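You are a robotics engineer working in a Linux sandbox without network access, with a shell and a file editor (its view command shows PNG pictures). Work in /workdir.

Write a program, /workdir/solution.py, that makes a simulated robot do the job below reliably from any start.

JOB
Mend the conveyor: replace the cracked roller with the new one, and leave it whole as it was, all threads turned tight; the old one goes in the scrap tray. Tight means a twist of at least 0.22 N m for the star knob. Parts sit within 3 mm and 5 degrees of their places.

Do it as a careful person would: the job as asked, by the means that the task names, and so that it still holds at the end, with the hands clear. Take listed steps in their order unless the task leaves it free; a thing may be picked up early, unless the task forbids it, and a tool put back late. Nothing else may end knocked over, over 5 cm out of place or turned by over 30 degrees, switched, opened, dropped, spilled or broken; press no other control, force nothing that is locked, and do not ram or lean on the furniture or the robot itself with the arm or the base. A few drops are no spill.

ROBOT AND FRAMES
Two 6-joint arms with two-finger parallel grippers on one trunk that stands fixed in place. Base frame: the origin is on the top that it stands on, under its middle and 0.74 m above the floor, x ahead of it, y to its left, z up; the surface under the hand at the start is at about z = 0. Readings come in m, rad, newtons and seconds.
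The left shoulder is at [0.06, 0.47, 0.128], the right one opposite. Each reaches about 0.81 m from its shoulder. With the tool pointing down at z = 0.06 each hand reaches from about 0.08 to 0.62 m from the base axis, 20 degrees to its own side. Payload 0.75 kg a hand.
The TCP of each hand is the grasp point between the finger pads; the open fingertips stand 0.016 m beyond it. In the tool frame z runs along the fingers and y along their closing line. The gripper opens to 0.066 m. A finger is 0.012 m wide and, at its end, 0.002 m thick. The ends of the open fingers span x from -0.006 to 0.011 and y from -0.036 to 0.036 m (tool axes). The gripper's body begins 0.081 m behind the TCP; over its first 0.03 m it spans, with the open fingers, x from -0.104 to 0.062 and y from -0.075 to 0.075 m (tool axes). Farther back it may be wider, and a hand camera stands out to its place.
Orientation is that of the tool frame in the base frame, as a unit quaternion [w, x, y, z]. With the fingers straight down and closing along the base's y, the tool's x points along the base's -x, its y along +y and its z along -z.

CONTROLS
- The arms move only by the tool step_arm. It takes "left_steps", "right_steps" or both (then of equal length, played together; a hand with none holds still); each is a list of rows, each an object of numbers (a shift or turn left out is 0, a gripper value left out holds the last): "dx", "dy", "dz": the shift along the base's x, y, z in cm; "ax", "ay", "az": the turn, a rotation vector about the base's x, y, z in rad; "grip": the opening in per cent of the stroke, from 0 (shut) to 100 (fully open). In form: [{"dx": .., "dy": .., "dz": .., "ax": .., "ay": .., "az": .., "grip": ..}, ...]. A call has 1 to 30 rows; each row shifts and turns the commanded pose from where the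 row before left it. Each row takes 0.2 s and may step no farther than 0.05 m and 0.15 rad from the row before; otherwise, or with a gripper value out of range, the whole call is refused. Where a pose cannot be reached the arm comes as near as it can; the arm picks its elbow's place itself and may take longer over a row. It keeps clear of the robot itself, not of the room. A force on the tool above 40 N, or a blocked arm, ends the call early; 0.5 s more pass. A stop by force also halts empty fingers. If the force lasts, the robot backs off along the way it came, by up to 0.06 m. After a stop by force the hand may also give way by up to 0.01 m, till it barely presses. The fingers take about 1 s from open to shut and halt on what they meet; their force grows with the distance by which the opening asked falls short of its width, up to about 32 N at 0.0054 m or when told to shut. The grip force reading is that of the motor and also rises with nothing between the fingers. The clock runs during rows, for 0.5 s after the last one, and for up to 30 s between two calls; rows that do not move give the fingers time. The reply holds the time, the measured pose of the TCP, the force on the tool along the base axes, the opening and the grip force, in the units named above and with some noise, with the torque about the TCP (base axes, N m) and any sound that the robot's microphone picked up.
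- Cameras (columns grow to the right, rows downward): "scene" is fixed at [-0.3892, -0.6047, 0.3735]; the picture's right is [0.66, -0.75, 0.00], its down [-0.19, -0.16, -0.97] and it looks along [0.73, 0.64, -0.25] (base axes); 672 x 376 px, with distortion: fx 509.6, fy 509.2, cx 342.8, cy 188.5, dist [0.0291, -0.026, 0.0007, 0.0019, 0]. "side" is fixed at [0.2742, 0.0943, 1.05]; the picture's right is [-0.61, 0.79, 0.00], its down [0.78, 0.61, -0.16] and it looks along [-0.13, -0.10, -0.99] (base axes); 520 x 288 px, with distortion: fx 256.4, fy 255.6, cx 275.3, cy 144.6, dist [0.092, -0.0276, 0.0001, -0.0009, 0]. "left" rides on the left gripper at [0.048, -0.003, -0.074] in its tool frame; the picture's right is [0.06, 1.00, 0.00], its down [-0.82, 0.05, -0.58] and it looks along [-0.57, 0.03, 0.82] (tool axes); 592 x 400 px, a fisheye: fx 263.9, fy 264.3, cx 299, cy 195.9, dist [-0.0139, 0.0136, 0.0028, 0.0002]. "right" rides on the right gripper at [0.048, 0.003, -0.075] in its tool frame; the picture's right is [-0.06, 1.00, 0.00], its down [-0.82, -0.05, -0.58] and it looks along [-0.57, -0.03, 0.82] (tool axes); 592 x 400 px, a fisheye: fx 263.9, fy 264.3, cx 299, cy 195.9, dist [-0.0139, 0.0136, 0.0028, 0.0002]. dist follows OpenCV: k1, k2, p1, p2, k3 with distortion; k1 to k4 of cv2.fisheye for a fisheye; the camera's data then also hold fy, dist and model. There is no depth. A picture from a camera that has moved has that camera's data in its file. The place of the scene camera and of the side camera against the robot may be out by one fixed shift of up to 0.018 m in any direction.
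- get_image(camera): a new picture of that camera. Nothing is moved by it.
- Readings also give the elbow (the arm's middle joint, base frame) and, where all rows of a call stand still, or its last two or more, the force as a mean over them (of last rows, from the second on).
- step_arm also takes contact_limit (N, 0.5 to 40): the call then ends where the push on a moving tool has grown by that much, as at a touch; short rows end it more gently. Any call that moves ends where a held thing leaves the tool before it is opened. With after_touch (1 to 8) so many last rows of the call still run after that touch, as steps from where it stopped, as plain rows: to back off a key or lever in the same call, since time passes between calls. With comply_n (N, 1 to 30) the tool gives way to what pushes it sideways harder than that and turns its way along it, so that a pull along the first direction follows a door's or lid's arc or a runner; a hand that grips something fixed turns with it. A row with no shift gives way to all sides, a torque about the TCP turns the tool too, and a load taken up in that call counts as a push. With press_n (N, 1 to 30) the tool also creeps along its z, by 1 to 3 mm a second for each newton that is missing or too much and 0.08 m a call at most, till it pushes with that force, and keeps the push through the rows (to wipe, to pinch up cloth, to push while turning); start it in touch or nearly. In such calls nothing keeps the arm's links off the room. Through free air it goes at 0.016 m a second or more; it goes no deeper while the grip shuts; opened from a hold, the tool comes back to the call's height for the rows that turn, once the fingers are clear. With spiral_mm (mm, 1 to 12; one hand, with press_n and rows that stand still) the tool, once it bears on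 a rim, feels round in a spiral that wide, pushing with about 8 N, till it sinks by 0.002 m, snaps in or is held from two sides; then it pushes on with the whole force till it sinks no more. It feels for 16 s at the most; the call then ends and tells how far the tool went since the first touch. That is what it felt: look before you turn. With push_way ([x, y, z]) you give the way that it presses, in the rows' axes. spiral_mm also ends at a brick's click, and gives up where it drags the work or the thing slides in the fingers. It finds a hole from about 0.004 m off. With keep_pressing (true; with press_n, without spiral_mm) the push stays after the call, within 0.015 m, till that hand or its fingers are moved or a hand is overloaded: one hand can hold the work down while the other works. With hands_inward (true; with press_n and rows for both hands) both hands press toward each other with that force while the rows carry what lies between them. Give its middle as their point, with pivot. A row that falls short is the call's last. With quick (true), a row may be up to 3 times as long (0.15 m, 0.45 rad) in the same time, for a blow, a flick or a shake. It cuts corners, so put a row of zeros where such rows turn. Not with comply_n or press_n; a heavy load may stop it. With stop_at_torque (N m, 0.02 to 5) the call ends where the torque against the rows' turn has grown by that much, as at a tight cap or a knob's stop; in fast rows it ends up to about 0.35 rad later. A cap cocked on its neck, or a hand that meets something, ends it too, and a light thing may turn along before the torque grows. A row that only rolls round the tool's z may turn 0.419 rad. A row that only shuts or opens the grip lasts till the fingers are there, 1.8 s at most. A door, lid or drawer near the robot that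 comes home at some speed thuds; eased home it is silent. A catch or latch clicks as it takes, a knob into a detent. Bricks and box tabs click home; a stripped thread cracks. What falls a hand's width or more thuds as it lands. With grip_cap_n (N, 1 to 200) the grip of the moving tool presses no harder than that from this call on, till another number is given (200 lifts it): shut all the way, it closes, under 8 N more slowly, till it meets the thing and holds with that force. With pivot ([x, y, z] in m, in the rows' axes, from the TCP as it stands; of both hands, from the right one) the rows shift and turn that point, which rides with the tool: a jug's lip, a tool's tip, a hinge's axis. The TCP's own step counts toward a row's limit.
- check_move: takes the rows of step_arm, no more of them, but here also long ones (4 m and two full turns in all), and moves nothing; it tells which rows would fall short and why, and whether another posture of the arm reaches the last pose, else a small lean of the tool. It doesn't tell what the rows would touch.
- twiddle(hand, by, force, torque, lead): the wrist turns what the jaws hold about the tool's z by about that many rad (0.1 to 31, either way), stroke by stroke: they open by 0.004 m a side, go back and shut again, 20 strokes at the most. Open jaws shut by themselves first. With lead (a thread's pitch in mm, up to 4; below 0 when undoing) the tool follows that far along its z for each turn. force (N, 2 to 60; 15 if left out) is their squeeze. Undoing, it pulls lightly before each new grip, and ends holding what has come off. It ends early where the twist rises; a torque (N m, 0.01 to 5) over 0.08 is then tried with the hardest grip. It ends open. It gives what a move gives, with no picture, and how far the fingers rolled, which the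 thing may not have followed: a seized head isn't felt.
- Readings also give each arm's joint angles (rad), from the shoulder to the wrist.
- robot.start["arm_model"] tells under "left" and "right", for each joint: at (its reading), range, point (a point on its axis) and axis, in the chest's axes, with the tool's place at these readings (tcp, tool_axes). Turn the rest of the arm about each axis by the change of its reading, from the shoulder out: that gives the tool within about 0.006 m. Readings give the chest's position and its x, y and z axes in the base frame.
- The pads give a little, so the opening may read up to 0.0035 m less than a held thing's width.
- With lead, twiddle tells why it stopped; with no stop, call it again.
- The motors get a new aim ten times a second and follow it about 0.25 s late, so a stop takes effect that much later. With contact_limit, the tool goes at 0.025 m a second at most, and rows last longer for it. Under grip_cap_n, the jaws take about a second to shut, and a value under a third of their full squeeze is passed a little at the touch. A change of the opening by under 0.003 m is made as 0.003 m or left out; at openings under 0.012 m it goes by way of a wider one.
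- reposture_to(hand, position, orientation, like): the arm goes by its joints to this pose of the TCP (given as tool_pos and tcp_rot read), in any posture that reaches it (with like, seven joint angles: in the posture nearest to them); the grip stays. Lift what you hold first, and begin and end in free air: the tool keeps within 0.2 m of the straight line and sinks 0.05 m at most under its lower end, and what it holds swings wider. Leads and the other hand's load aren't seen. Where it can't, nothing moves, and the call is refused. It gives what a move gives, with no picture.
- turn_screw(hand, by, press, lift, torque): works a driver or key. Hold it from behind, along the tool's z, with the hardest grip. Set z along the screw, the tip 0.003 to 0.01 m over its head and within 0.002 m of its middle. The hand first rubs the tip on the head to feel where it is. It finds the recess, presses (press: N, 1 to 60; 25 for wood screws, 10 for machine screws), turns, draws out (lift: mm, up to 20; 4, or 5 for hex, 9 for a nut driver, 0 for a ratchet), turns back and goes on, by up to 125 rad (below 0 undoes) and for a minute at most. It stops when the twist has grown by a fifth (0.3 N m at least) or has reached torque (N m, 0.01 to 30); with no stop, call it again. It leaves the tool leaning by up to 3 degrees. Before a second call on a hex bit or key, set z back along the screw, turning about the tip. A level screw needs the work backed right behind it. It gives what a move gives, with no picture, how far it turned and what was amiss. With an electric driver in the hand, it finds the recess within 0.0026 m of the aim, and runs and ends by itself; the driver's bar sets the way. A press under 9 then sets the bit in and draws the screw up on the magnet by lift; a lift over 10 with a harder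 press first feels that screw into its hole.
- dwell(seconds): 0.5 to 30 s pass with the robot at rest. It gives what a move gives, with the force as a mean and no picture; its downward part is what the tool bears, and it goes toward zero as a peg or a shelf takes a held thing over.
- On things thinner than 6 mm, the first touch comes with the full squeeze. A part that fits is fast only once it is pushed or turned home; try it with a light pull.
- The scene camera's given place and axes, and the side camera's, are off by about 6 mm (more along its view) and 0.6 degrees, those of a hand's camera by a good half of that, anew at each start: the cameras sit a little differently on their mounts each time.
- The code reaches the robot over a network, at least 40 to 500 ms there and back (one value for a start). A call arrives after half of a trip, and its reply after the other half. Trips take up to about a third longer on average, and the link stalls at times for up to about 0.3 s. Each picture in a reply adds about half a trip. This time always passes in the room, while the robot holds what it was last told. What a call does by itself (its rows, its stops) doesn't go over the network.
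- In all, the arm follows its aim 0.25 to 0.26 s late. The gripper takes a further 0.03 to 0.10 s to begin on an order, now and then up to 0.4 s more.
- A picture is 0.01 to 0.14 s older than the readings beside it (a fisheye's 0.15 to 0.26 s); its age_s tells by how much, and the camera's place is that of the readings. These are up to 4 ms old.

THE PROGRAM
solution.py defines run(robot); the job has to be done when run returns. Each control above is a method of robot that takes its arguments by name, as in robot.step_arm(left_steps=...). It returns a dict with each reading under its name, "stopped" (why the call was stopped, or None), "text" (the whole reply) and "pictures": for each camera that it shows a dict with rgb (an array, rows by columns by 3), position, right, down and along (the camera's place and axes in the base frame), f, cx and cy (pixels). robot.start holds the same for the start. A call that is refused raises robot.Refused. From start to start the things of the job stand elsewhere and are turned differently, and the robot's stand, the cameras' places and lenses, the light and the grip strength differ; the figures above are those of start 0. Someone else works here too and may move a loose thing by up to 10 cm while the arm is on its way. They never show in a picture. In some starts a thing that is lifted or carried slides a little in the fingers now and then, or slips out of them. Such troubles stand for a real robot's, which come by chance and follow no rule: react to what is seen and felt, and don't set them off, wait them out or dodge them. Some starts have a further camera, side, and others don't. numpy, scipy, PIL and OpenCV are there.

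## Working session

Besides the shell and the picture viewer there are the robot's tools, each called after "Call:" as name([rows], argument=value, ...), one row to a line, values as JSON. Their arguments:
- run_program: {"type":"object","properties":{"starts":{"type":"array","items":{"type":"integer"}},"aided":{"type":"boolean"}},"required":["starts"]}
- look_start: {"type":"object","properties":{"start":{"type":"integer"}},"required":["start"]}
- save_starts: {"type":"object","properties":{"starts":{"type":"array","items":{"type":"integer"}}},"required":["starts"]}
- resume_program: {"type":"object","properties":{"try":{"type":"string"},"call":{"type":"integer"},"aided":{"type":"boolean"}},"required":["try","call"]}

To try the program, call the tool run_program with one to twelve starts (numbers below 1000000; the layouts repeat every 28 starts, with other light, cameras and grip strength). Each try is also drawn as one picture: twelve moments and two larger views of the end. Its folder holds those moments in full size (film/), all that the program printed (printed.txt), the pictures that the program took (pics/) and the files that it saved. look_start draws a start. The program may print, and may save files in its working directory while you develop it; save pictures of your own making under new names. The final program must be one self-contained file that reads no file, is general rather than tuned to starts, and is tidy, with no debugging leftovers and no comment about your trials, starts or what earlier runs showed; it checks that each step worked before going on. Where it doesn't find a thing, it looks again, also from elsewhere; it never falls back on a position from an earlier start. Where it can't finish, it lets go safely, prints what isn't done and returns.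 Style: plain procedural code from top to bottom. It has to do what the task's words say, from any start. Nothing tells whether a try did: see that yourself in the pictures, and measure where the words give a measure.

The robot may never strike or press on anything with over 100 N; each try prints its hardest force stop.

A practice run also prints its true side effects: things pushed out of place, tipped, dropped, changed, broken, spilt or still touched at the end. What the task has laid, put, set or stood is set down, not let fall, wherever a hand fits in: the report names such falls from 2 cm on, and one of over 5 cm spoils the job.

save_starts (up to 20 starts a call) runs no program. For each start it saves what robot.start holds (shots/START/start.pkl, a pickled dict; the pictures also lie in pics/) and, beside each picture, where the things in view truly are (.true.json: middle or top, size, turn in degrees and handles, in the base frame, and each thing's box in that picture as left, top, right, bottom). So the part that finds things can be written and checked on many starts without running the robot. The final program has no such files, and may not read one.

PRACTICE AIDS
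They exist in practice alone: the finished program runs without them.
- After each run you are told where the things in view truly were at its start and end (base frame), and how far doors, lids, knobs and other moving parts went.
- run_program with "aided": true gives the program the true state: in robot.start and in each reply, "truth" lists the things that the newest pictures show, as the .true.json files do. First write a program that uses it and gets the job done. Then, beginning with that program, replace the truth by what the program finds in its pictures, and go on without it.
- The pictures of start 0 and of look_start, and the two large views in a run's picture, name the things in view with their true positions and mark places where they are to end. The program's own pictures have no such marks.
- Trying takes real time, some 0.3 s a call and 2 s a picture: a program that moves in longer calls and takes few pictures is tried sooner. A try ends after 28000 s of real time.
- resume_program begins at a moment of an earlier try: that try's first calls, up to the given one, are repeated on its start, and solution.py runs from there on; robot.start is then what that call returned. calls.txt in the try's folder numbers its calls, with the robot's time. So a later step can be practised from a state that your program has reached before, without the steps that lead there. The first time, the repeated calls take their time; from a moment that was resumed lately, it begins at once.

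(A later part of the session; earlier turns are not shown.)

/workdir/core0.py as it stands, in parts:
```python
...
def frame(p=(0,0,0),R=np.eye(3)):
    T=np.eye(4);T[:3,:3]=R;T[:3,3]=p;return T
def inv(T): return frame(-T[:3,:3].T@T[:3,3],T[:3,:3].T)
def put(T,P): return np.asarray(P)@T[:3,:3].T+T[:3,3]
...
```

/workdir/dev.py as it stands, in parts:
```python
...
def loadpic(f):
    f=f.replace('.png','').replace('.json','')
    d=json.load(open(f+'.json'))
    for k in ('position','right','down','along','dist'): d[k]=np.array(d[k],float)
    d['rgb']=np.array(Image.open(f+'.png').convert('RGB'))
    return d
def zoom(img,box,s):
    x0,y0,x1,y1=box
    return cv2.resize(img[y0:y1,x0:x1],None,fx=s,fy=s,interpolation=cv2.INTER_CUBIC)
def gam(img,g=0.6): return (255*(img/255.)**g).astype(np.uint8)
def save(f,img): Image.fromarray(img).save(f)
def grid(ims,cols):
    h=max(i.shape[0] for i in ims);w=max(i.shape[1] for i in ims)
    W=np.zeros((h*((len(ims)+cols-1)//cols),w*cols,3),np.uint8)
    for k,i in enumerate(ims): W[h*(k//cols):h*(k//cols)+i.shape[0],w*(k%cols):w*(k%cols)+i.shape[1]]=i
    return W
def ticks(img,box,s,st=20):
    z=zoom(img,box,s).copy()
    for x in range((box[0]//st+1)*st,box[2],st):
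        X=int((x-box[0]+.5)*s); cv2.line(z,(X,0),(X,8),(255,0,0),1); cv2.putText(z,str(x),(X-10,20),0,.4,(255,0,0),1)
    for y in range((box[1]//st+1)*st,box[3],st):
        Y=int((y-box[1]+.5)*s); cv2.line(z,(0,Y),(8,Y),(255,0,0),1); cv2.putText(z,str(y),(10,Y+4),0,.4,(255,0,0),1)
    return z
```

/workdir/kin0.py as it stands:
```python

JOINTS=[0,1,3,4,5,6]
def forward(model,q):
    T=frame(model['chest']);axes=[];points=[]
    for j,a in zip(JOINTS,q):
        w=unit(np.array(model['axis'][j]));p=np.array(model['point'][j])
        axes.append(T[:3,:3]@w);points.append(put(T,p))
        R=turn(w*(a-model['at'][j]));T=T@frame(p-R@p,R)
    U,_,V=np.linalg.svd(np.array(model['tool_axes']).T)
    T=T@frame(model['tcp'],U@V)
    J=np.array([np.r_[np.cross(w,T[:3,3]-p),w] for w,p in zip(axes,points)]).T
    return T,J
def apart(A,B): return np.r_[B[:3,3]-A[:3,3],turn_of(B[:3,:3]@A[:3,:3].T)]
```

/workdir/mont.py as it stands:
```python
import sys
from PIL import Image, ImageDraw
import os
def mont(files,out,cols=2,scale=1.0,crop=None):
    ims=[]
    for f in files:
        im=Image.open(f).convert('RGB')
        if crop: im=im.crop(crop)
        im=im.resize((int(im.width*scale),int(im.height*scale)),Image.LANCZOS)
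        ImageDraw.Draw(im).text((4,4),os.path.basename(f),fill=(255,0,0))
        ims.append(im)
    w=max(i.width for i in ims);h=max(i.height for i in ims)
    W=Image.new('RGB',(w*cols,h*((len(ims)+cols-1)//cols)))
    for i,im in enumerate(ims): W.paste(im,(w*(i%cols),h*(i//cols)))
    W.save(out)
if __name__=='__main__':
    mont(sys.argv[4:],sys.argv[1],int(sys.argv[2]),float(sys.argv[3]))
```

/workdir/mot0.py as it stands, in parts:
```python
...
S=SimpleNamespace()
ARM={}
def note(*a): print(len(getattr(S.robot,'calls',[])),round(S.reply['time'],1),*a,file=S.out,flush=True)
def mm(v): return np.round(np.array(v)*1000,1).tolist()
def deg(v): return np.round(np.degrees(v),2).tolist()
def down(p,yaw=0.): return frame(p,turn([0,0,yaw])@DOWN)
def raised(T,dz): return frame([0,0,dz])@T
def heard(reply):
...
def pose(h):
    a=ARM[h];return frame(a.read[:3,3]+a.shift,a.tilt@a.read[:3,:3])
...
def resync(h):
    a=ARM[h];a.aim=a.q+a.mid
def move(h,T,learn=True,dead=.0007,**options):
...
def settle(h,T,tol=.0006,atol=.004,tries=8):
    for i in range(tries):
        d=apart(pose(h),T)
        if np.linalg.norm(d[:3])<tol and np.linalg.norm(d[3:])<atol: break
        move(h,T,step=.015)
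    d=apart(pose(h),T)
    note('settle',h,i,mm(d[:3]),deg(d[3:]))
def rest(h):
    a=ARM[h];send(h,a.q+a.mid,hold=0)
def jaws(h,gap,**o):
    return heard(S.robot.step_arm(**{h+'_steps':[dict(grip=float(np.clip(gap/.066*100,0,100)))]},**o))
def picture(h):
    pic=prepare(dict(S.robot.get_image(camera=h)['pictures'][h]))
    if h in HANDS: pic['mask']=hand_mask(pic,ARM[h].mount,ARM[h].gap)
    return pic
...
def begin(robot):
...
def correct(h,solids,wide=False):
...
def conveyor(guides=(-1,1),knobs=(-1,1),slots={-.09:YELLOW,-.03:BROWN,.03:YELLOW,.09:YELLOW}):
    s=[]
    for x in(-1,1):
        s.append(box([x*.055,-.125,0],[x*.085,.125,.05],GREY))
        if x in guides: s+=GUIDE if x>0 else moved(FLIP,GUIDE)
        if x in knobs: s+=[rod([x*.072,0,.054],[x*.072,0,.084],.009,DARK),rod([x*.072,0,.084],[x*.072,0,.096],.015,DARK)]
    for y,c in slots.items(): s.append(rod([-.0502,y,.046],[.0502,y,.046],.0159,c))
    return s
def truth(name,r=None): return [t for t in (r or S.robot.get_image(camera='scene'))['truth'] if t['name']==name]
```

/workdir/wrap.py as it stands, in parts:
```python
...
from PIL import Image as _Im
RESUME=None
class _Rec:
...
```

Call:
run_program(starts=[0], aided=true)

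```text
start 0: the program ran to its end; ended at 173 s after 30 calls; force stops 3, the hardest at 47 N; side effects: none; picture: runs/009_start0/film.png
truly, at the start (base frame, m): yellow roller middle [0.23, 0.07, 0.046], turned -90.0 degrees; yellow roller middle [0.23, 0.01, 0.046], turned -90.0 degrees; new roller middle [0.205, -0.339, 0.016], turned -60.0 degrees; yellow roller middle [0.23, -0.11, 0.046], turned -90.0 degrees; side guide middle [0.3, -0.02, 0.063], turned -90.0 degrees; side guide middle [0.16, -0.02, 0.063], turned 90.0 degrees; star knob middle [0.302, -0.021, 0.075], turned -90.0 degrees; star knob middle [0.158, -0.021, 0.075], turned -90.0 degrees; cracked roller middle [0.23, -0.05, 0.046], turned -90.0 degrees; scrap top [0.36, 0.293, 0.004], turned -60.0 degrees; scrap tray middle [0.36, 0.293, 0.018], turned -60.0 degrees; leaflet middle [0.523, -0.06, 0.133], turned -90.0 degrees
truly, at the end (base frame, m): yellow roller middle [0.23, 0.07, 0.046], turned -90.0 degrees; yellow roller middle [0.23, 0.01, 0.046], turned -90.0 degrees; new roller middle [0.205, -0.339, 0.016], turned -60.0 degrees; yellow roller middle [0.23, -0.11, 0.046], turned -90.0 degrees; side guide middle [0.3, -0.02, 0.063], turned -90.0 degrees; side guide middle [0.16, -0.02, 0.063], turned 90.0 degrees; star knob middle [0.302, -0.021, 0.075], turned -90.0 degrees; star knob middle [0.157, -0.021, 0.079], turned -135.0 degrees; cracked roller middle [0.23, -0.05, 0.046], turned -90.0 degrees; scrap top [0.36, 0.293, 0.004], turned -60.0 degrees; scrap tray middle [0.36, 0.293, 0.018], turned -60.0 degrees; leaflet middle [0.523, -0.06, 0.133], turned -90.0 degrees
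real seconds 191 cpu 2 calls 30 pictures 7
```

```bash
cd /workdir; cut -c1-600 runs/009_start0/o.txt | tail -n +5; python3 mont.py v/a.png 3 1 $(ls runs/009_start0/pics/*t.png | tail -6)
```

```text
11 13.6 settle right 6 [-0.1, 0.5, -0.1] [0.05, 0.02, -0.02]
13 90.4 85 ['right_tool_pos: [0.1637, -0.0269, 0.0991]', 'right_contact_force: [0.0, 1.1, -0.6]', 'right_mean force: [0.09, 0.24, 0.29]', 'right_ft_torque: [0.0, 0.03, -0.02]', 'right_finger_gap: 0.0661', 'right_grasp_force: 0.0', 'fingers rolled: -16.581', 'strokes: 6'] [-71.5, 2.1, 96.8]
14 155.3 63 ['right_tool_pos: [0.168, -0.0263, 0.0951]', 'right_contact_force: [2.9, 5.2, -2.3]', 'right_mean force: [2.2, 6.44, -0.12]', 'right_ft_torque: [-0.17, -0.19, 0.2]', 'right_finger_gap: 0.0349', 'right_grasp_force: 18.5', 'fingers rolled: -6.283', 'strokes: 3', 'stopped: the grip shut on nothing'] [-67.2, 2.8, 92.7]
15 157.4 4 ['right_tool_pos: [0.1676, -0.0253, 0.0956]', 'right_contact_force: [1.4, 5.7, -0.4]', 'right_mean force: [1.52, 5.11, -2.36]', 'right_ft_torque: [-0.16, -0.12, 0.17]', 'right_finger_gap: 0.034', 'right_grasp_force: 18.6', 'fingers rolled: 0.0', 'strokes: 0', 'stopped: the jaws are shut, and hold nothing'] [-67.6, 3.7, 93.2]
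16 159.5 3 ['right_tool_pos: [0.1675, -0.0249, 0.0958]', 'right_contact_force: [1.8, 4.4, 0.6]', 'right_mean force: [1.91, 5.0, 0.51]', 'right_ft_torque: [-0.12, -0.1, 0.21]', 'right_finger_gap: 0.0337', 'right_grasp_force: 16.9', 'fingers rolled: 0.0', 'strokes: 0', 'stopped: the jaws are shut, and hold nothing'] [-67.8, 4.0, 93.5]
18 161.4 STOP stopped in row 7 (right hand): the force on the tool passed its limit at 47 N (the readings are from after the stop); the commanded pose is now the measured one
20 161.4 {'name': 'star knob', 'centre': [0.157, -0.019, 0.079], 'size': [0.032, 0.032, 0.042], 'yaw': 147.0, 'tilt': 0, 'foot_top_z': [0.058, 0.1]}
21 162.8 STOP stopped in row 4 (right hand): the force on the tool passed its limit at 46 N (the readings are from after the stop); the commanded pose is now the measured one
28 172.1 STOP stopped in row 7 (right hand): the force on the tool passed its limit at 40 N (the readings are from after the stop) (hand on the other arm); the commanded pose is now the measured one
```

View /workdir/v/a.png

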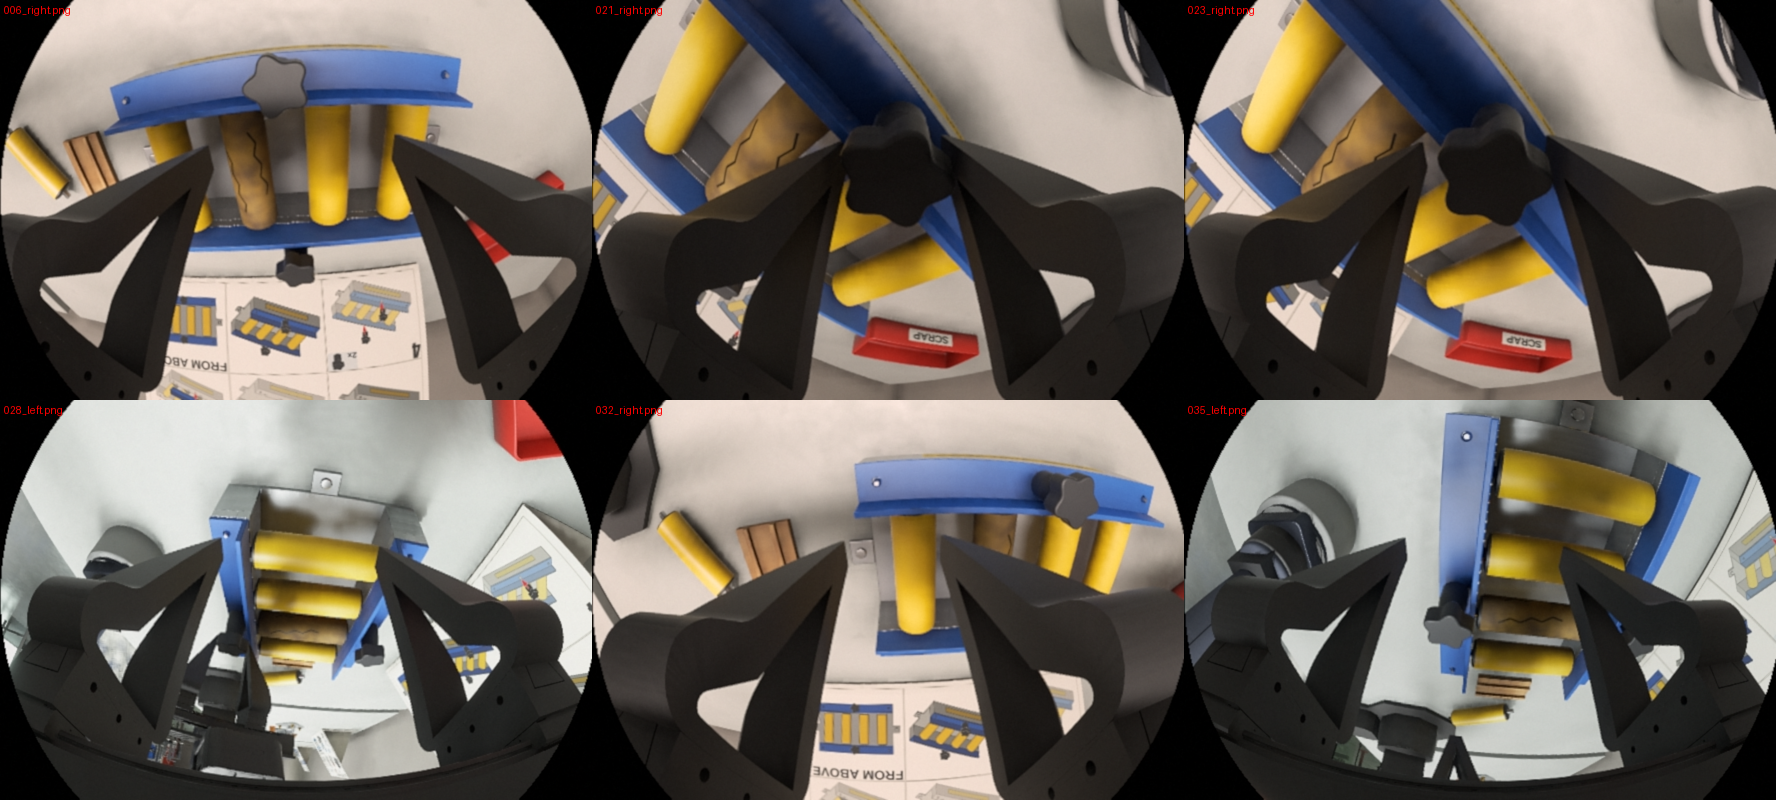

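```bash
cd /workdir; cat > e8.py <<'E'
def rolls(h,a):
    n=int(np.ceil(abs(a)/.41));v=forward(ARM[h].model,ARM[h].aim)[0][:3,2]*a/n
    ARM[h].aim=ARM[h].aim+np.array([0,0,0,0,0,a*np.sign(ARM[h].J[3:,5]@ARM[h].read[:3,2])])
    return [dict(ax=v[0],ay=v[1],az=v[2])]*n
def play(h,rows,**o):
    r=heard(S.robot.step_arm(**{h+'_steps':rows},**o))
    if r['stopped']: note('STOP',r['stopped']);resync(h)
    return r
def st(h,tag): 
    a=ARM[h];r=S.reply
    note(tag,mm(put(inv(S.conveyor),pose(h)[:3,3])),'tilt',deg(pose(h)[:2,2]),'q6',round(a.q[5],3),'gap',mm(a.gap),r[h+'_grasp_force'],'F',a.force,r[h+'_ft_torque'],r.get('sound',''))
def yaw_of(T): return np.arctan2(-T[1,0],-T[0,0])
def run(robot):
    begin(robot)
    C=np.array([.23,-.02,0]);S.conveyor=frame(C);h='right';a=ARM[h]
    move('left',down([.28,.25,.25]))
    move(h,down(C+[-.05,0,.2]));settle(h,down(C+[-.05,0,.16]),.003,.02);rest(h)
    correct(h,conveyor(),True)
    settle(h,down(C+[-.072,0,.097]));rest(h)
    play(h,rolls(h,2.6-a.q[5]));st(h,'back')
    for k in range(16):
        settle(h,down(C+[-.072,0,.097+k*.0008],yaw_of(pose(h))),.001,.01)
        jaws(h,.02);st(h,'shut')
        play(h,rolls(h,-5.03));st(h,'turned')
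        if k>=5:
            z=pose(h)[2,3];T=pose(h)
            move(h,raised(T,.004),learn=False);st(h,'pull')
            if pose(h)[2,3]-z>.0028: break
        play(h,[dict(grip=65)]+rolls(h,5.03))
    T=pose(h);robot.get_image(camera=h)
    move(h,raised(T,.03),step=.005,contact_limit=15);st(h,'up');robot.get_image(camera=h);note(truth('star knob')[-1])
    play(h,rolls(h,1.3-a.q[5]))
    move(h,down(C+[-.06,-.1,.16],0));rest(h);picture(h)
    move('left',down(C+[-.07,.07,.12],-1.57));rest('left')
    picture('left')
E
cat core0.py kin0.py mot0.py e8.py wrap.py > solution.py
```

```text
(no output)
```

Call:
run_program(starts=[0], aided=true)

```text
start 0: the program ran to its end; ended at 138 s after 88 calls; force stops 0; side effects: rl knob1 is still touched; picture: runs/010_start0/film.png
truly, at the start (base frame, m): yellow roller middle [0.23, 0.07, 0.046], turned -90.0 degrees; yellow roller middle [0.23, 0.01, 0.046], turned -90.0 degrees; new roller middle [0.205, -0.339, 0.016], turned -60.0 degrees; yellow roller middle [0.23, -0.11, 0.046], turned -90.0 degrees; side guide middle [0.3, -0.02, 0.063], turned -90.0 degrees; side guide middle [0.16, -0.02, 0.063], turned 90.0 degrees; star knob middle [0.302, -0.021, 0.075], turned -90.0 degrees; star knob middle [0.158, -0.021, 0.075], turned -90.0 degrees; cracked roller middle [0.23, -0.05, 0.046], turned -90.0 degrees; scrap top [0.36, 0.293, 0.004], turned -60.0 degrees; scrap tray middle [0.36, 0.293, 0.018], turned -60.0 degrees; leaflet middle [0.523, -0.06, 0.133], turned -90.0 degrees
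truly, at the end (base frame, m): yellow roller middle [0.23, 0.07, 0.046], turned -90.0 degrees; yellow roller middle [0.23, 0.01, 0.046], turned -90.0 degrees; new roller middle [0.205, -0.339, 0.016], turned -60.0 degrees; yellow roller middle [0.23, -0.11, 0.046], turned -90.0 degrees; side guide middle [0.3, -0.02, 0.063], turned -90.0 degrees; side guide middle [0.16, -0.02, 0.063], turned 90.0 degrees; star knob middle [0.302, -0.021, 0.075], turned -90.0 degrees; star knob middle [0.174, -0.13, 0.139], turned -170.0 degrees; cracked roller middle [0.23, -0.05, 0.046], turned -90.0 degrees; scrap top [0.36, 0.293, 0.004], turned -60.0 degrees; scrap tray middle [0.36, 0.293, 0.018], turned -60.0 degrees; leaflet middle [0.523, -0.06, 0.133], turned -90.0 degrees
real seconds 158 cpu 2 calls 88 pictures 6
```

```bash
cd /workdir; cut -c1-200 runs/010_start0/o.txt | tail -n +5 | grep -v settle| sed 's/  */ /g'; python3 -c "
from dev import *
import glob
fs=sorted(glob.glob('runs/010_start0/pics/*t.png'))[-4:]
save('v/a.png',grid([zoom(gam(loadpic(f)['rgb'],.7),(0,0,592,400),1.5) for f in fs],2))"
```

```text
14 16.4 back [-71.9, -2.1, 100.2] tilt [0.58, -0.96] q6 2.606 gap 66.1 0.2 F [-0.6 -5.2 -1.7] [0.11, -0.04, -0.02] 
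21 24.1 shut [-72.2, -0.9, 95.4] tilt [0.16, -0.19] q6 2.606 gap 30.2 31.9 F [0.8 2. 3.1] [-0.07, -0.09, 0.01] 
22 27.3 turned [-73.7, 1.2, 95.5] tilt [-1.28, -0.06] q6 -2.429 gap 30.2 32.1 F [0.2 4.3 2.5] [-0.04, 0.05, -0.04] 
23 31.0 STOP stopped in row 13 (right hand): the arm was blocked (hand on something outside); the commanded pose is now the measured one
28 36.2 shut [-73.0, -0.4, 97.2] tilt [-0.13, -0.09] q6 0.988 gap 30.4 31.5 F [-0.1 3.1 0.9] [0.03, 0.04, -0.01] 
29 39.0 turned [-71.8, 3.3, 97.7] tilt [-0.46, -0.01] q6 -3.054 gap 30.4 32.0 F [ 2.9 8.6 -0.4] [0.3, 0.43, -0.04] 
30 43.0 STOP stopped in row 14 (right hand): the arm was blocked (hand on something outside); the commanded pose is now the measured one
35 48.5 shut [-71.2, 0.5, 99.0] tilt [0.04, 0.13] q6 0.995 gap 30.8 32.1 F [-0.2 3.1 -1.1] [-0.19, 0.09, -0.02] 
36 51.2 turned [-72.4, 1.2, 100.0] tilt [0.53, -0.31] q6 -3.054 gap 30.8 32.3 F [-0.6 -0.4 -4.2] [0.23, 0.45, -0.06] 
46 67.8 shut [-72.3, 0.5, 99.7] tilt [-0.03, 0.25] q6 1.965 gap 30.8 32.0 F [-0.1 2.7 4.2] [-0.13, 0.14, -0.01] 
47 71.0 turned [-72.2, 1.9, 100.5] tilt [0.01, -0.74] q6 -3.049 gap 30.8 31.9 F [-0.6 3.3 9.9] [-0.15, -0.11, -0.06] 
51 78.1 shut [-72.1, 0.7, 100.8] tilt [0.16, 0.23] q6 1.963 gap 30.8 32.3 F [ 1. -2.6 0.3] [-0.02, 0.0, 0.01] 
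52 81.2 turned [-72.3, 1.7, 101.5] tilt [0.28, -0.84] q6 -3.047 gap 30.8 32.1 F [-0.8 -3.1 8.5] [0.19, -0.08, -0.07] 
57 89.1 shut [-71.0, 0.1, 101.3] tilt [-0.28, 0.05] q6 1.951 gap 30.8 31.6 F [-0.9 0. -2.9] [-0.11, 0.02, -0.02] 
58 92.2 turned [-72.5, 0.7, 102.4] tilt [-0.01, -0.86] q6 -3.051 gap 30.8 32.0 F [-1.2 -2.1 0.4] [0.14, -0.07, -0.03] 
59 93.2 pull [-72.6, 0.6, 102.8] tilt [-0.0, -1.62] q6 -3.047 gap 30.8 32.1 F [ 0. 0.5 -14.7] [0.28, 0.22, 0.06] 
62 99.1 shut [-72.2, 0.9, 102.5] tilt [-0.14, -0.17] q6 1.983 gap 30.8 32.1 F [1.9 6. 0.8] [-0.11, -0.01, -0.01] 
63 102.3 turned [-72.1, 1.7, 103.6] tilt [0.02, -0.13] q6 -3.03 gap 30.8 32.0 F [1. 6.5 1.1] [0.02, 0.17, -0.04] 
64 103.2 pull [-72.0, 1.7, 103.6] tilt [0.01, -0.2] q6 -3.028 gap 30.8 32.1 F [ 1.5 5.6 -20. ] [0.29, 0.05, 0.05] 
68 110.3 shut [-72.2, 0.7, 103.0] tilt [-0.11, 0.11] q6 1.998 gap 30.8 31.5 F [1.2 4.9 0. ] [-0.11, 0.09, 0.01] 
69 113.6 turned [-72.3, 1.7, 103.7] tilt [0.19, 0.04] q6 -3.011 gap 30.8 32.0 F [ 0.9 4.5 -0.6] [0.34, 0.28, -0.04] 
70 114.5 pull [-72.4, 1.7, 104.0] tilt [0.25, -0.53] q6 -3.009 gap 30.8 31.8 F [ 0.7 0.8 -17. ] [0.32, 0.14, 0.05] 
75 122.4 shut [-71.6, -0.1, 103.8] tilt [-0.11, 0.04] q6 2.018 gap 30.8 31.5 F [ 0. -1.7 0.3] [0.14, -0.07, -0.02] 
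76 125.6 turned [-71.9, 1.0, 106.8] tilt [0.05, -0.47] q6 -2.997 gap 30.8 31.9 F [0.2 0.9 0.8] [-0.08, 0.04, 0.0] 
77 126.5 pull [-71.4, 0.8, 114.0] tilt [0.23, -1.02] q6 -2.99 gap 30.8 31.9 F [-0.9 -0.5 -2.3] [0.14, -0.02, 0.05] 
79 128.8 up [-70.6, 0.9, 141.6] tilt [0.3, -1.95] q6 -2.986 gap 30.8 32.2 F [ 1.2 -0.7 -4. ] [0.1, 0.03, -0.03] 
81 128.8 {'name': 'star knob', 'centre': [0.16, -0.019, 0.118], 'size': [0.032, 0.032, 0.042], 'yaw': 79.0, 'tilt': 2, 'foot_top_z': [0.096, 0.14]}
```

View /workdir/v/a.png

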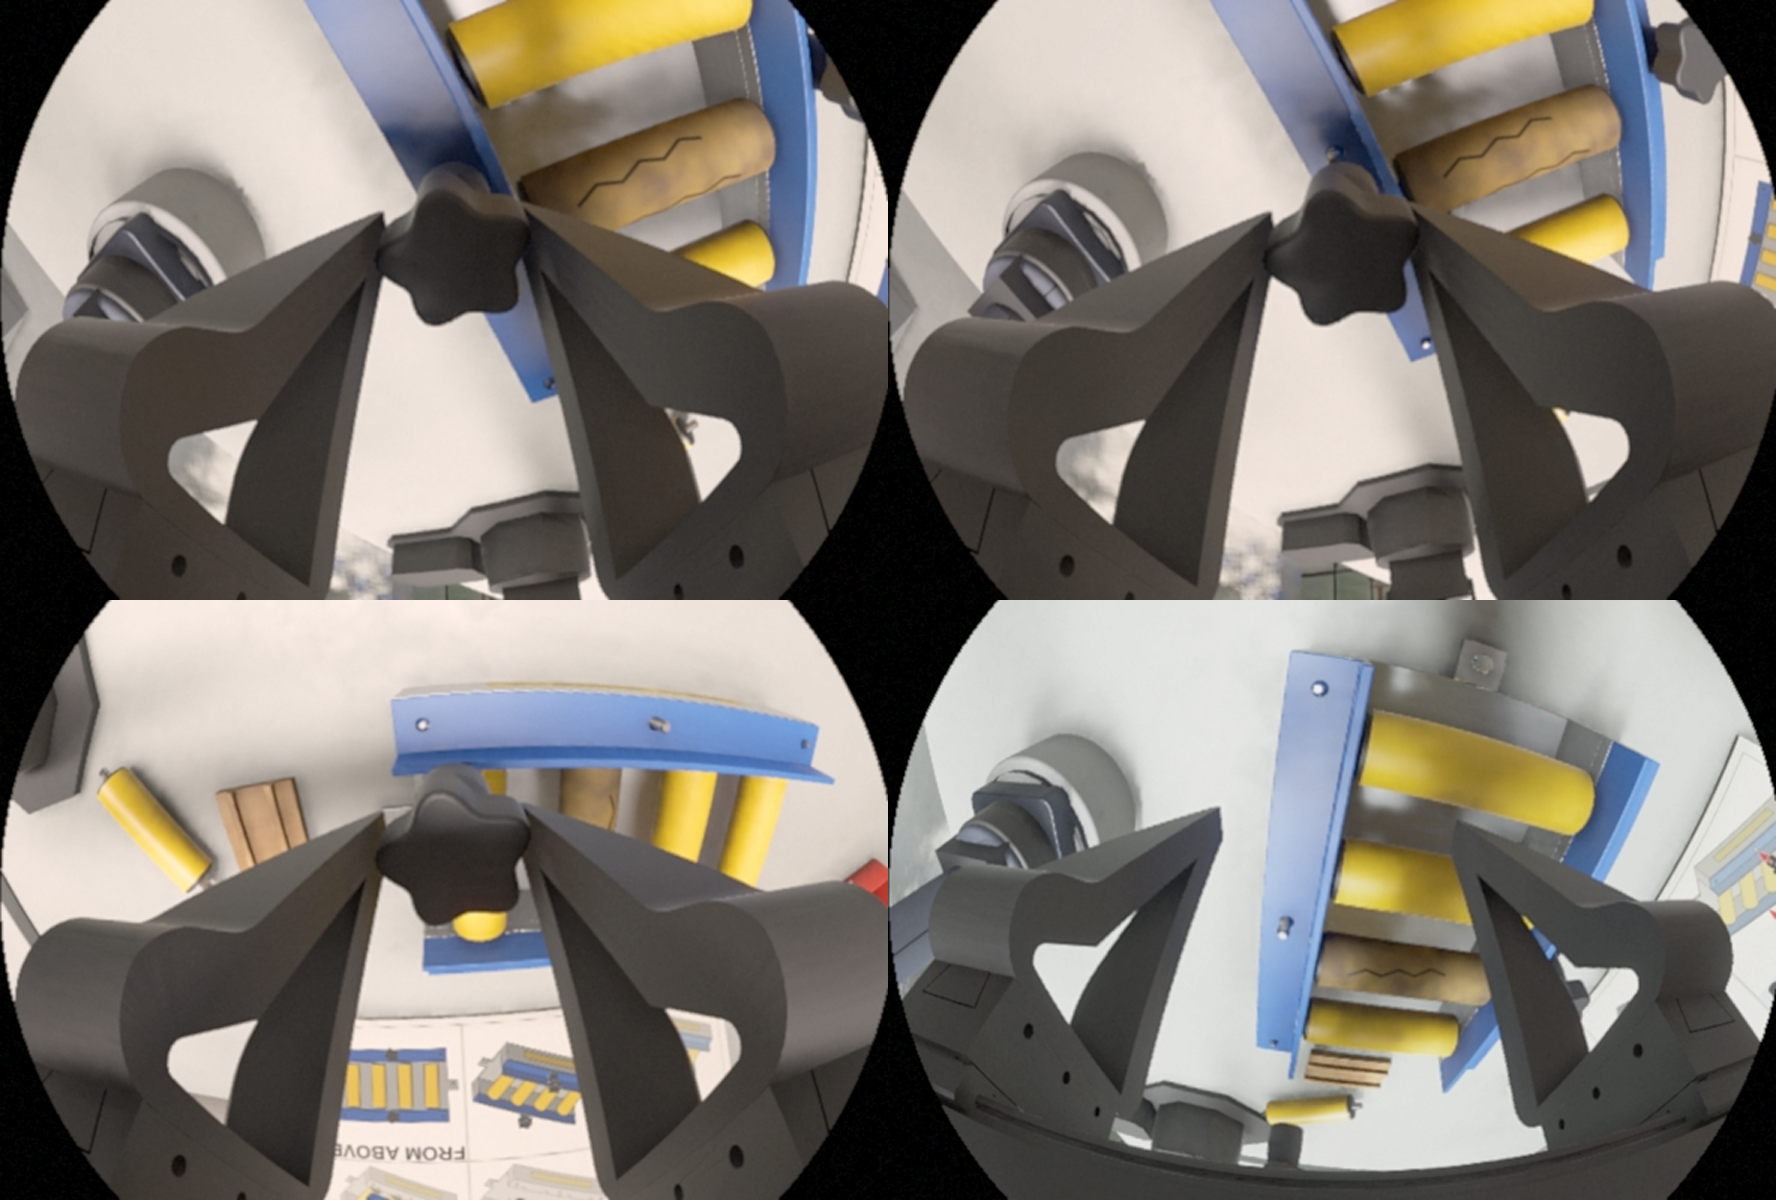

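```bash
cd /workdir; cp e8.py e9.py; cat >> e9.py <<'E'
    move('left',down([.25,.25,.2],-1.0))
    K=np.array([.07,-.18,0])
    move(h,down(K+[0,0,.12]));settle(h,down(K+[0,0,.055]),.002,.01);st(h,'over table');picture(h)
    for z in (.05,.047,.044,.041,.038):
        move(h,down(K+[0,0,z]),learn=False);st(h,'lower %g'%z)
        if pose(h)[2,3]>z+.002: break
    jaws(h,.05);st(h,'opened');move(h,down(K+[0,0,.1]));rest(h);picture(h);note(truth('star knob'))
    jaws(h,.02)
    move(h,down(C+[-.057,0,.14],np.pi/2));settle(h,down(C+[-.057,0,.11],np.pi/2));rest(h)
    correct(h,conveyor(knobs=(1,)))
    settle(h,down(C+[-.057,0,.09],np.pi/2));settle(h,down(C+[-.057,0,.079],np.pi/2));rest(h);correct(h,conveyor(knobs=(1,)))
    jaws(h,0);st(h,'gripped');correct(h,conveyor(knobs=(1,)))
    for z in(.083,.087,.092,.1):
        move(h,down(C+[-.057,0,z],np.pi/2),learn=False,contact_limit=15);st(h,'lift')
    picture(h);note(truth('side guide'))
    move(h,down(C+[-.057,0,.14],np.pi/2));move(h,down(C+[-.11,-.12,.14],np.pi/2));st(h,'away');picture(h);note(truth('side guide'))
    l='left'
    move(l,down(C+[-.03,.14,.17],-np.pi/2));rest(l);picture(l)
    move(h,down([.07,-.25,.2],np.pi/2))
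    move(l,down(C+[-.04,.06,.10],-np.pi/2));rest(l);picture(l)
    move(l,down(C+[-.04,.0,.12],0));move(l,down(C+[-.05,.0,.09],0));rest(l);picture(l)
    move(l,down(C+[-.05,.0,.13],0));
    move(l,down(C+[-.05,.03,.13],-np.pi+.1));move(l,down(C+[-.06,.03,.095],-np.pi+.1));rest(l);picture(l)
E
cat core0.py kin0.py mot0.py e9.py wrap.py | sed "s/^RESUME=None/RESUME=('010_start0',88)/" > solution.py
```

```text
(no output)
```

Call:
resume_program(try="010_start0", call=88, aided=true)

```text
start 0: the program ran to its end; ended at 205 s after 62 calls; force stops 0; side effects: rl guide1 is still touched; picture: runs/011_start0/film.png
truly, at the start (base frame, m): yellow roller middle [0.23, 0.07, 0.046], turned -90.0 degrees; yellow roller middle [0.23, 0.01, 0.046], turned -90.0 degrees; new roller middle [0.205, -0.339, 0.016], turned -60.0 degrees; yellow roller middle [0.23, -0.11, 0.046], turned -90.0 degrees; side guide middle [0.3, -0.02, 0.063], turned -90.0 degrees; side guide middle [0.16, -0.02, 0.063], turned 90.0 degrees; star knob middle [0.302, -0.021, 0.075], turned -90.0 degrees; star knob middle [0.158, -0.021, 0.075], turned -90.0 degrees; cracked roller middle [0.23, -0.05, 0.046], turned -90.0 degrees; scrap top [0.36, 0.293, 0.004], turned -60.0 degrees; scrap tray middle [0.36, 0.293, 0.018], turned -60.0 degrees; leaflet middle [0.523, -0.06, 0.133], turned -90.0 degrees
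truly, at the end (base frame, m): yellow roller middle [0.23, 0.07, 0.046], turned -90.0 degrees; yellow roller middle [0.23, 0.01, 0.046], turned -90.0 degrees; new roller middle [0.205, -0.339, 0.016], turned -60.0 degrees; yellow roller middle [0.23, -0.11, 0.046], turned -90.0 degrees; side guide middle [0.3, -0.02, 0.063], turned -90.0 degrees; side guide middle [0.053, -0.251, 0.187], turned 90.0 degrees; star knob middle [0.302, -0.021, 0.075], turned -90.0 degrees; star knob middle [0.066, -0.181, 0.021], turned -169.0 degrees; cracked roller middle [0.23, -0.05, 0.046], turned -90.0 degrees; scrap top [0.36, 0.293, 0.004], turned -60.0 degrees; leaflet middle [0.523, -0.06, 0.133], turned -90.0 degrees; scrap tray middle [0.36, 0.293, 0.018], turned -60.0 degrees
real seconds 115 cpu 3 calls 150 pictures 20
```

```bash
cd /workdir; awk '$1>88' runs/011_start0/o.txt | cut -c1-330 | grep -v settle| sed 's/  */ /g;s/.size.: \[[^]]*\], //g'; python3 -c "
from dev import *
import glob
fs=sorted(glob.glob('runs/011_start0/pics/*t.png'));print(fs)
save('v/a.png',grid([gam(loadpic(f)['rgb'],.7) for f in fs[-11:]],3))"
```

```text
93 147.3 over table [-160.5, -160.1, 54.6] tilt [0.03, -0.05] q6 1.491 gap 30.4 32.4 F [-0.6 -1.3 -1.7] [-0.11, -0.02, 0.01] 
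95 148.4 lower 0.05 [-159.9, -160.6, 49.3] tilt [0.01, -0.29] q6 1.491 gap 30.4 31.6 F [0.5 1.7 2.4] [-0.13, 0.02, 0.01] 
96 149.4 lower 0.047 [-159.8, -160.6, 46.6] tilt [0.03, -0.29] q6 1.494 gap 30.4 31.7 F [-0.8 0.2 1.2] [-0.13, -0.01, 0.02] 
97 150.4 lower 0.044 [-160.8, -160.9, 43.6] tilt [-0.2, -0.16] q6 1.489 gap 30.4 32.4 F [-0.9 -0.2 5.3] [-0.15, -0.03, 0.02] 
98 151.3 lower 0.041 [-160.7, -160.1, 43.5] tilt [-0.25, 0.13] q6 1.489 gap 30.4 31.6 F [-1. -4.4 17. ] [-0.21, -0.08, 0.05] 
99 152.7 opened [-160.7, -160.0, 43.5] tilt [-0.24, 0.15] q6 1.487 gap 49.7 0.1 F [ 0. -0.2 -0.6] [0.07, -0.01, 0.0] 
103 154.8 [{'name': 'star knob', 'centre': [0.302, -0.021, 0.075], 'yaw': -90.0, 'tilt': 0, 'foot_top_z': [0.054, 0.096]}, {'name': 'star knob', 'centre': [0.066, -0.181, 0.021], 'yaw': -169.0, 'tilt': 0, 'foot_top_z': [0.0, 0.042]}]
115 168.5 correct right 349 0.88 [-5.2, 8.5, -2.9] [2.09, -1.29, 0.37] at [-58.8, -3.0, 107.3] stale [-1.2, -0.2, 0.1]
122 174.8 correct right 254 0.76 [-5.0, 8.6, -3.0] [2.2, -1.22, 0.31] at [-57.5, -0.5, 79.2] stale [-1.2, -0.5, -0.1]
123 176.0 gripped [-56.2, 0.0, 79.4] tilt [-0.08, -0.02] q6 -0.265 gap 3.2 32.1 F [ 0.3 -0.2 -0.4] [-0.06, 0.03, -0.01] 
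124 176.0 correct right 209 0.76 [-4.5, 8.6, -3.1] [2.19, -1.01, 0.48] at [-56.9, -0.4, 79.3] stale [-1.3, -0.5, -0.0]
125 177.6 lift [-56.5, -0.1, 82.7] tilt [-0.1, -0.07] q6 -0.262 gap 3.2 32.0 F [ 0.8 0.3 -4.1] [0.14, -0.01, 0.06] 
126 178.6 lift [-56.5, -0.5, 87.3] tilt [0.01, -0.03] q6 -0.258 gap 3.2 31.5 F [ 1.5 0.7 -4.6] [0.12, -0.02, 0.0] 
127 179.6 lift [-56.6, 0.5, 91.8] tilt [0.0, -0.08] q6 -0.258 gap 3.2 32.4 F [ 0.6 0.1 -4.6] [0.1, -0.02, -0.03] 
128 180.7 lift [-56.2, 0.9, 99.7] tilt [0.02, -0.05] q6 -0.258 gap 3.2 31.9 F [ 1.4 0.8 -4.4] [0.1, -0.06, 0.04] 
130 180.7 [{'name': 'side guide', 'centre': [0.3, -0.02, 0.063], 'yaw': -90.0, 'tilt': 0, 'foot_top_z': [0.05, 0.076]}, {'name': 'side guide', 'centre': [0.159, -0.019, 0.083], 'yaw': 90.0, 'tilt': 0, 'foot_top_z': [0.07, 0.097]}]
132 183.8 away [-109.0, -120.6, 142.9] tilt [0.14, 0.53] q6 -0.202 gap 3.2 32.0 F [ 1.3 3.9 -0.2] [-0.11, -0.01, 0.05] 
134 183.8 [{'name': 'side guide', 'centre': [0.3, -0.02, 0.063], 'yaw': -90.0, 'tilt': 0, 'foot_top_z': [0.05, 0.076]}, {'name': 'side guide', 'centre': [0.106, -0.14, 0.127], 'yaw': 90.0, 'tilt': 1, 'foot_top_z': [0.113, 0.142]}]
['runs/011_start0/pics/111_left.png', 'runs/011_start0/pics/118_right.png', 'runs/011_start0/pics/127_right.png', 'runs/011_start0/pics/141_right.png', 'runs/011_start0/pics/149_right.png', 'runs/011_start0/pics/151_right.png', 'runs/011_start0/pics/156_right.png', 'runs/011_start0/pics/160_right.png', 'runs/011_start0/pics/164_left.png', 'runs/011_start0/pics/168_left.png', 'runs/011_start0/pics/173_left.png', 'runs/011_start0/pics/179_left.png']
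```

View /workdir/v/a.png

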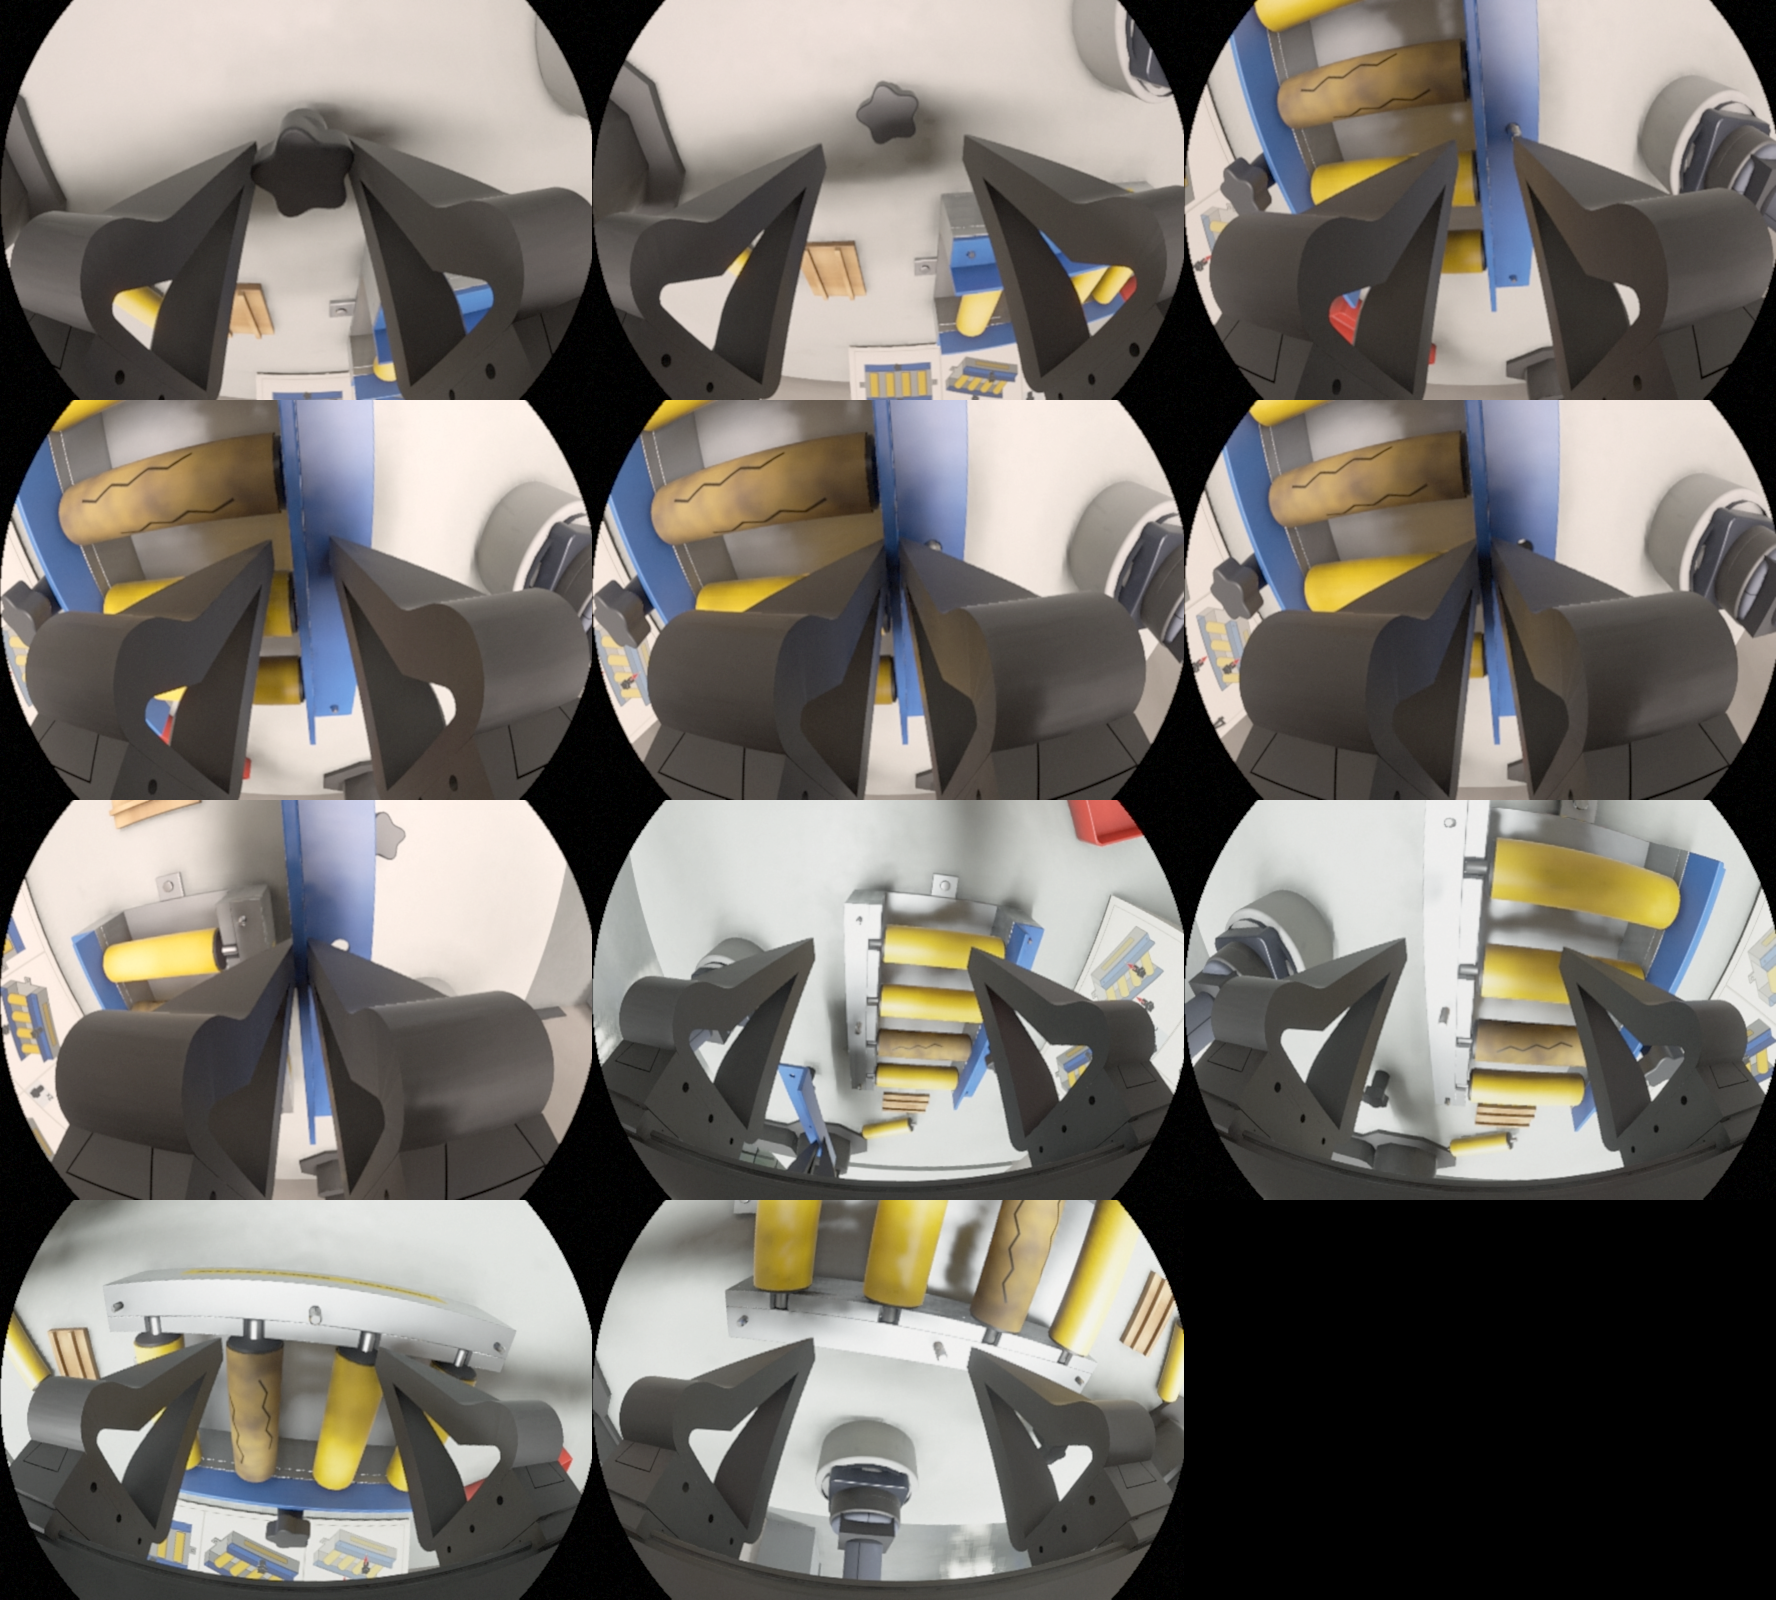

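```bash
cd /workdir; python3 -c "
from dev import *
L=lambda n:loadpic('runs/011_start0/pics/'+n)['rgb']
save('v/a.png',grid([ticks(L('173_left'),(200,70,400,180),4.5),ticks(L('179_left'),(120,60,320,170),4.5),ticks(L('168_left'),(220,5,420,115),4.5),ticks(L('160_right'),(140,80,340,190),4.5)],2))"
```

```text
(no output)
```

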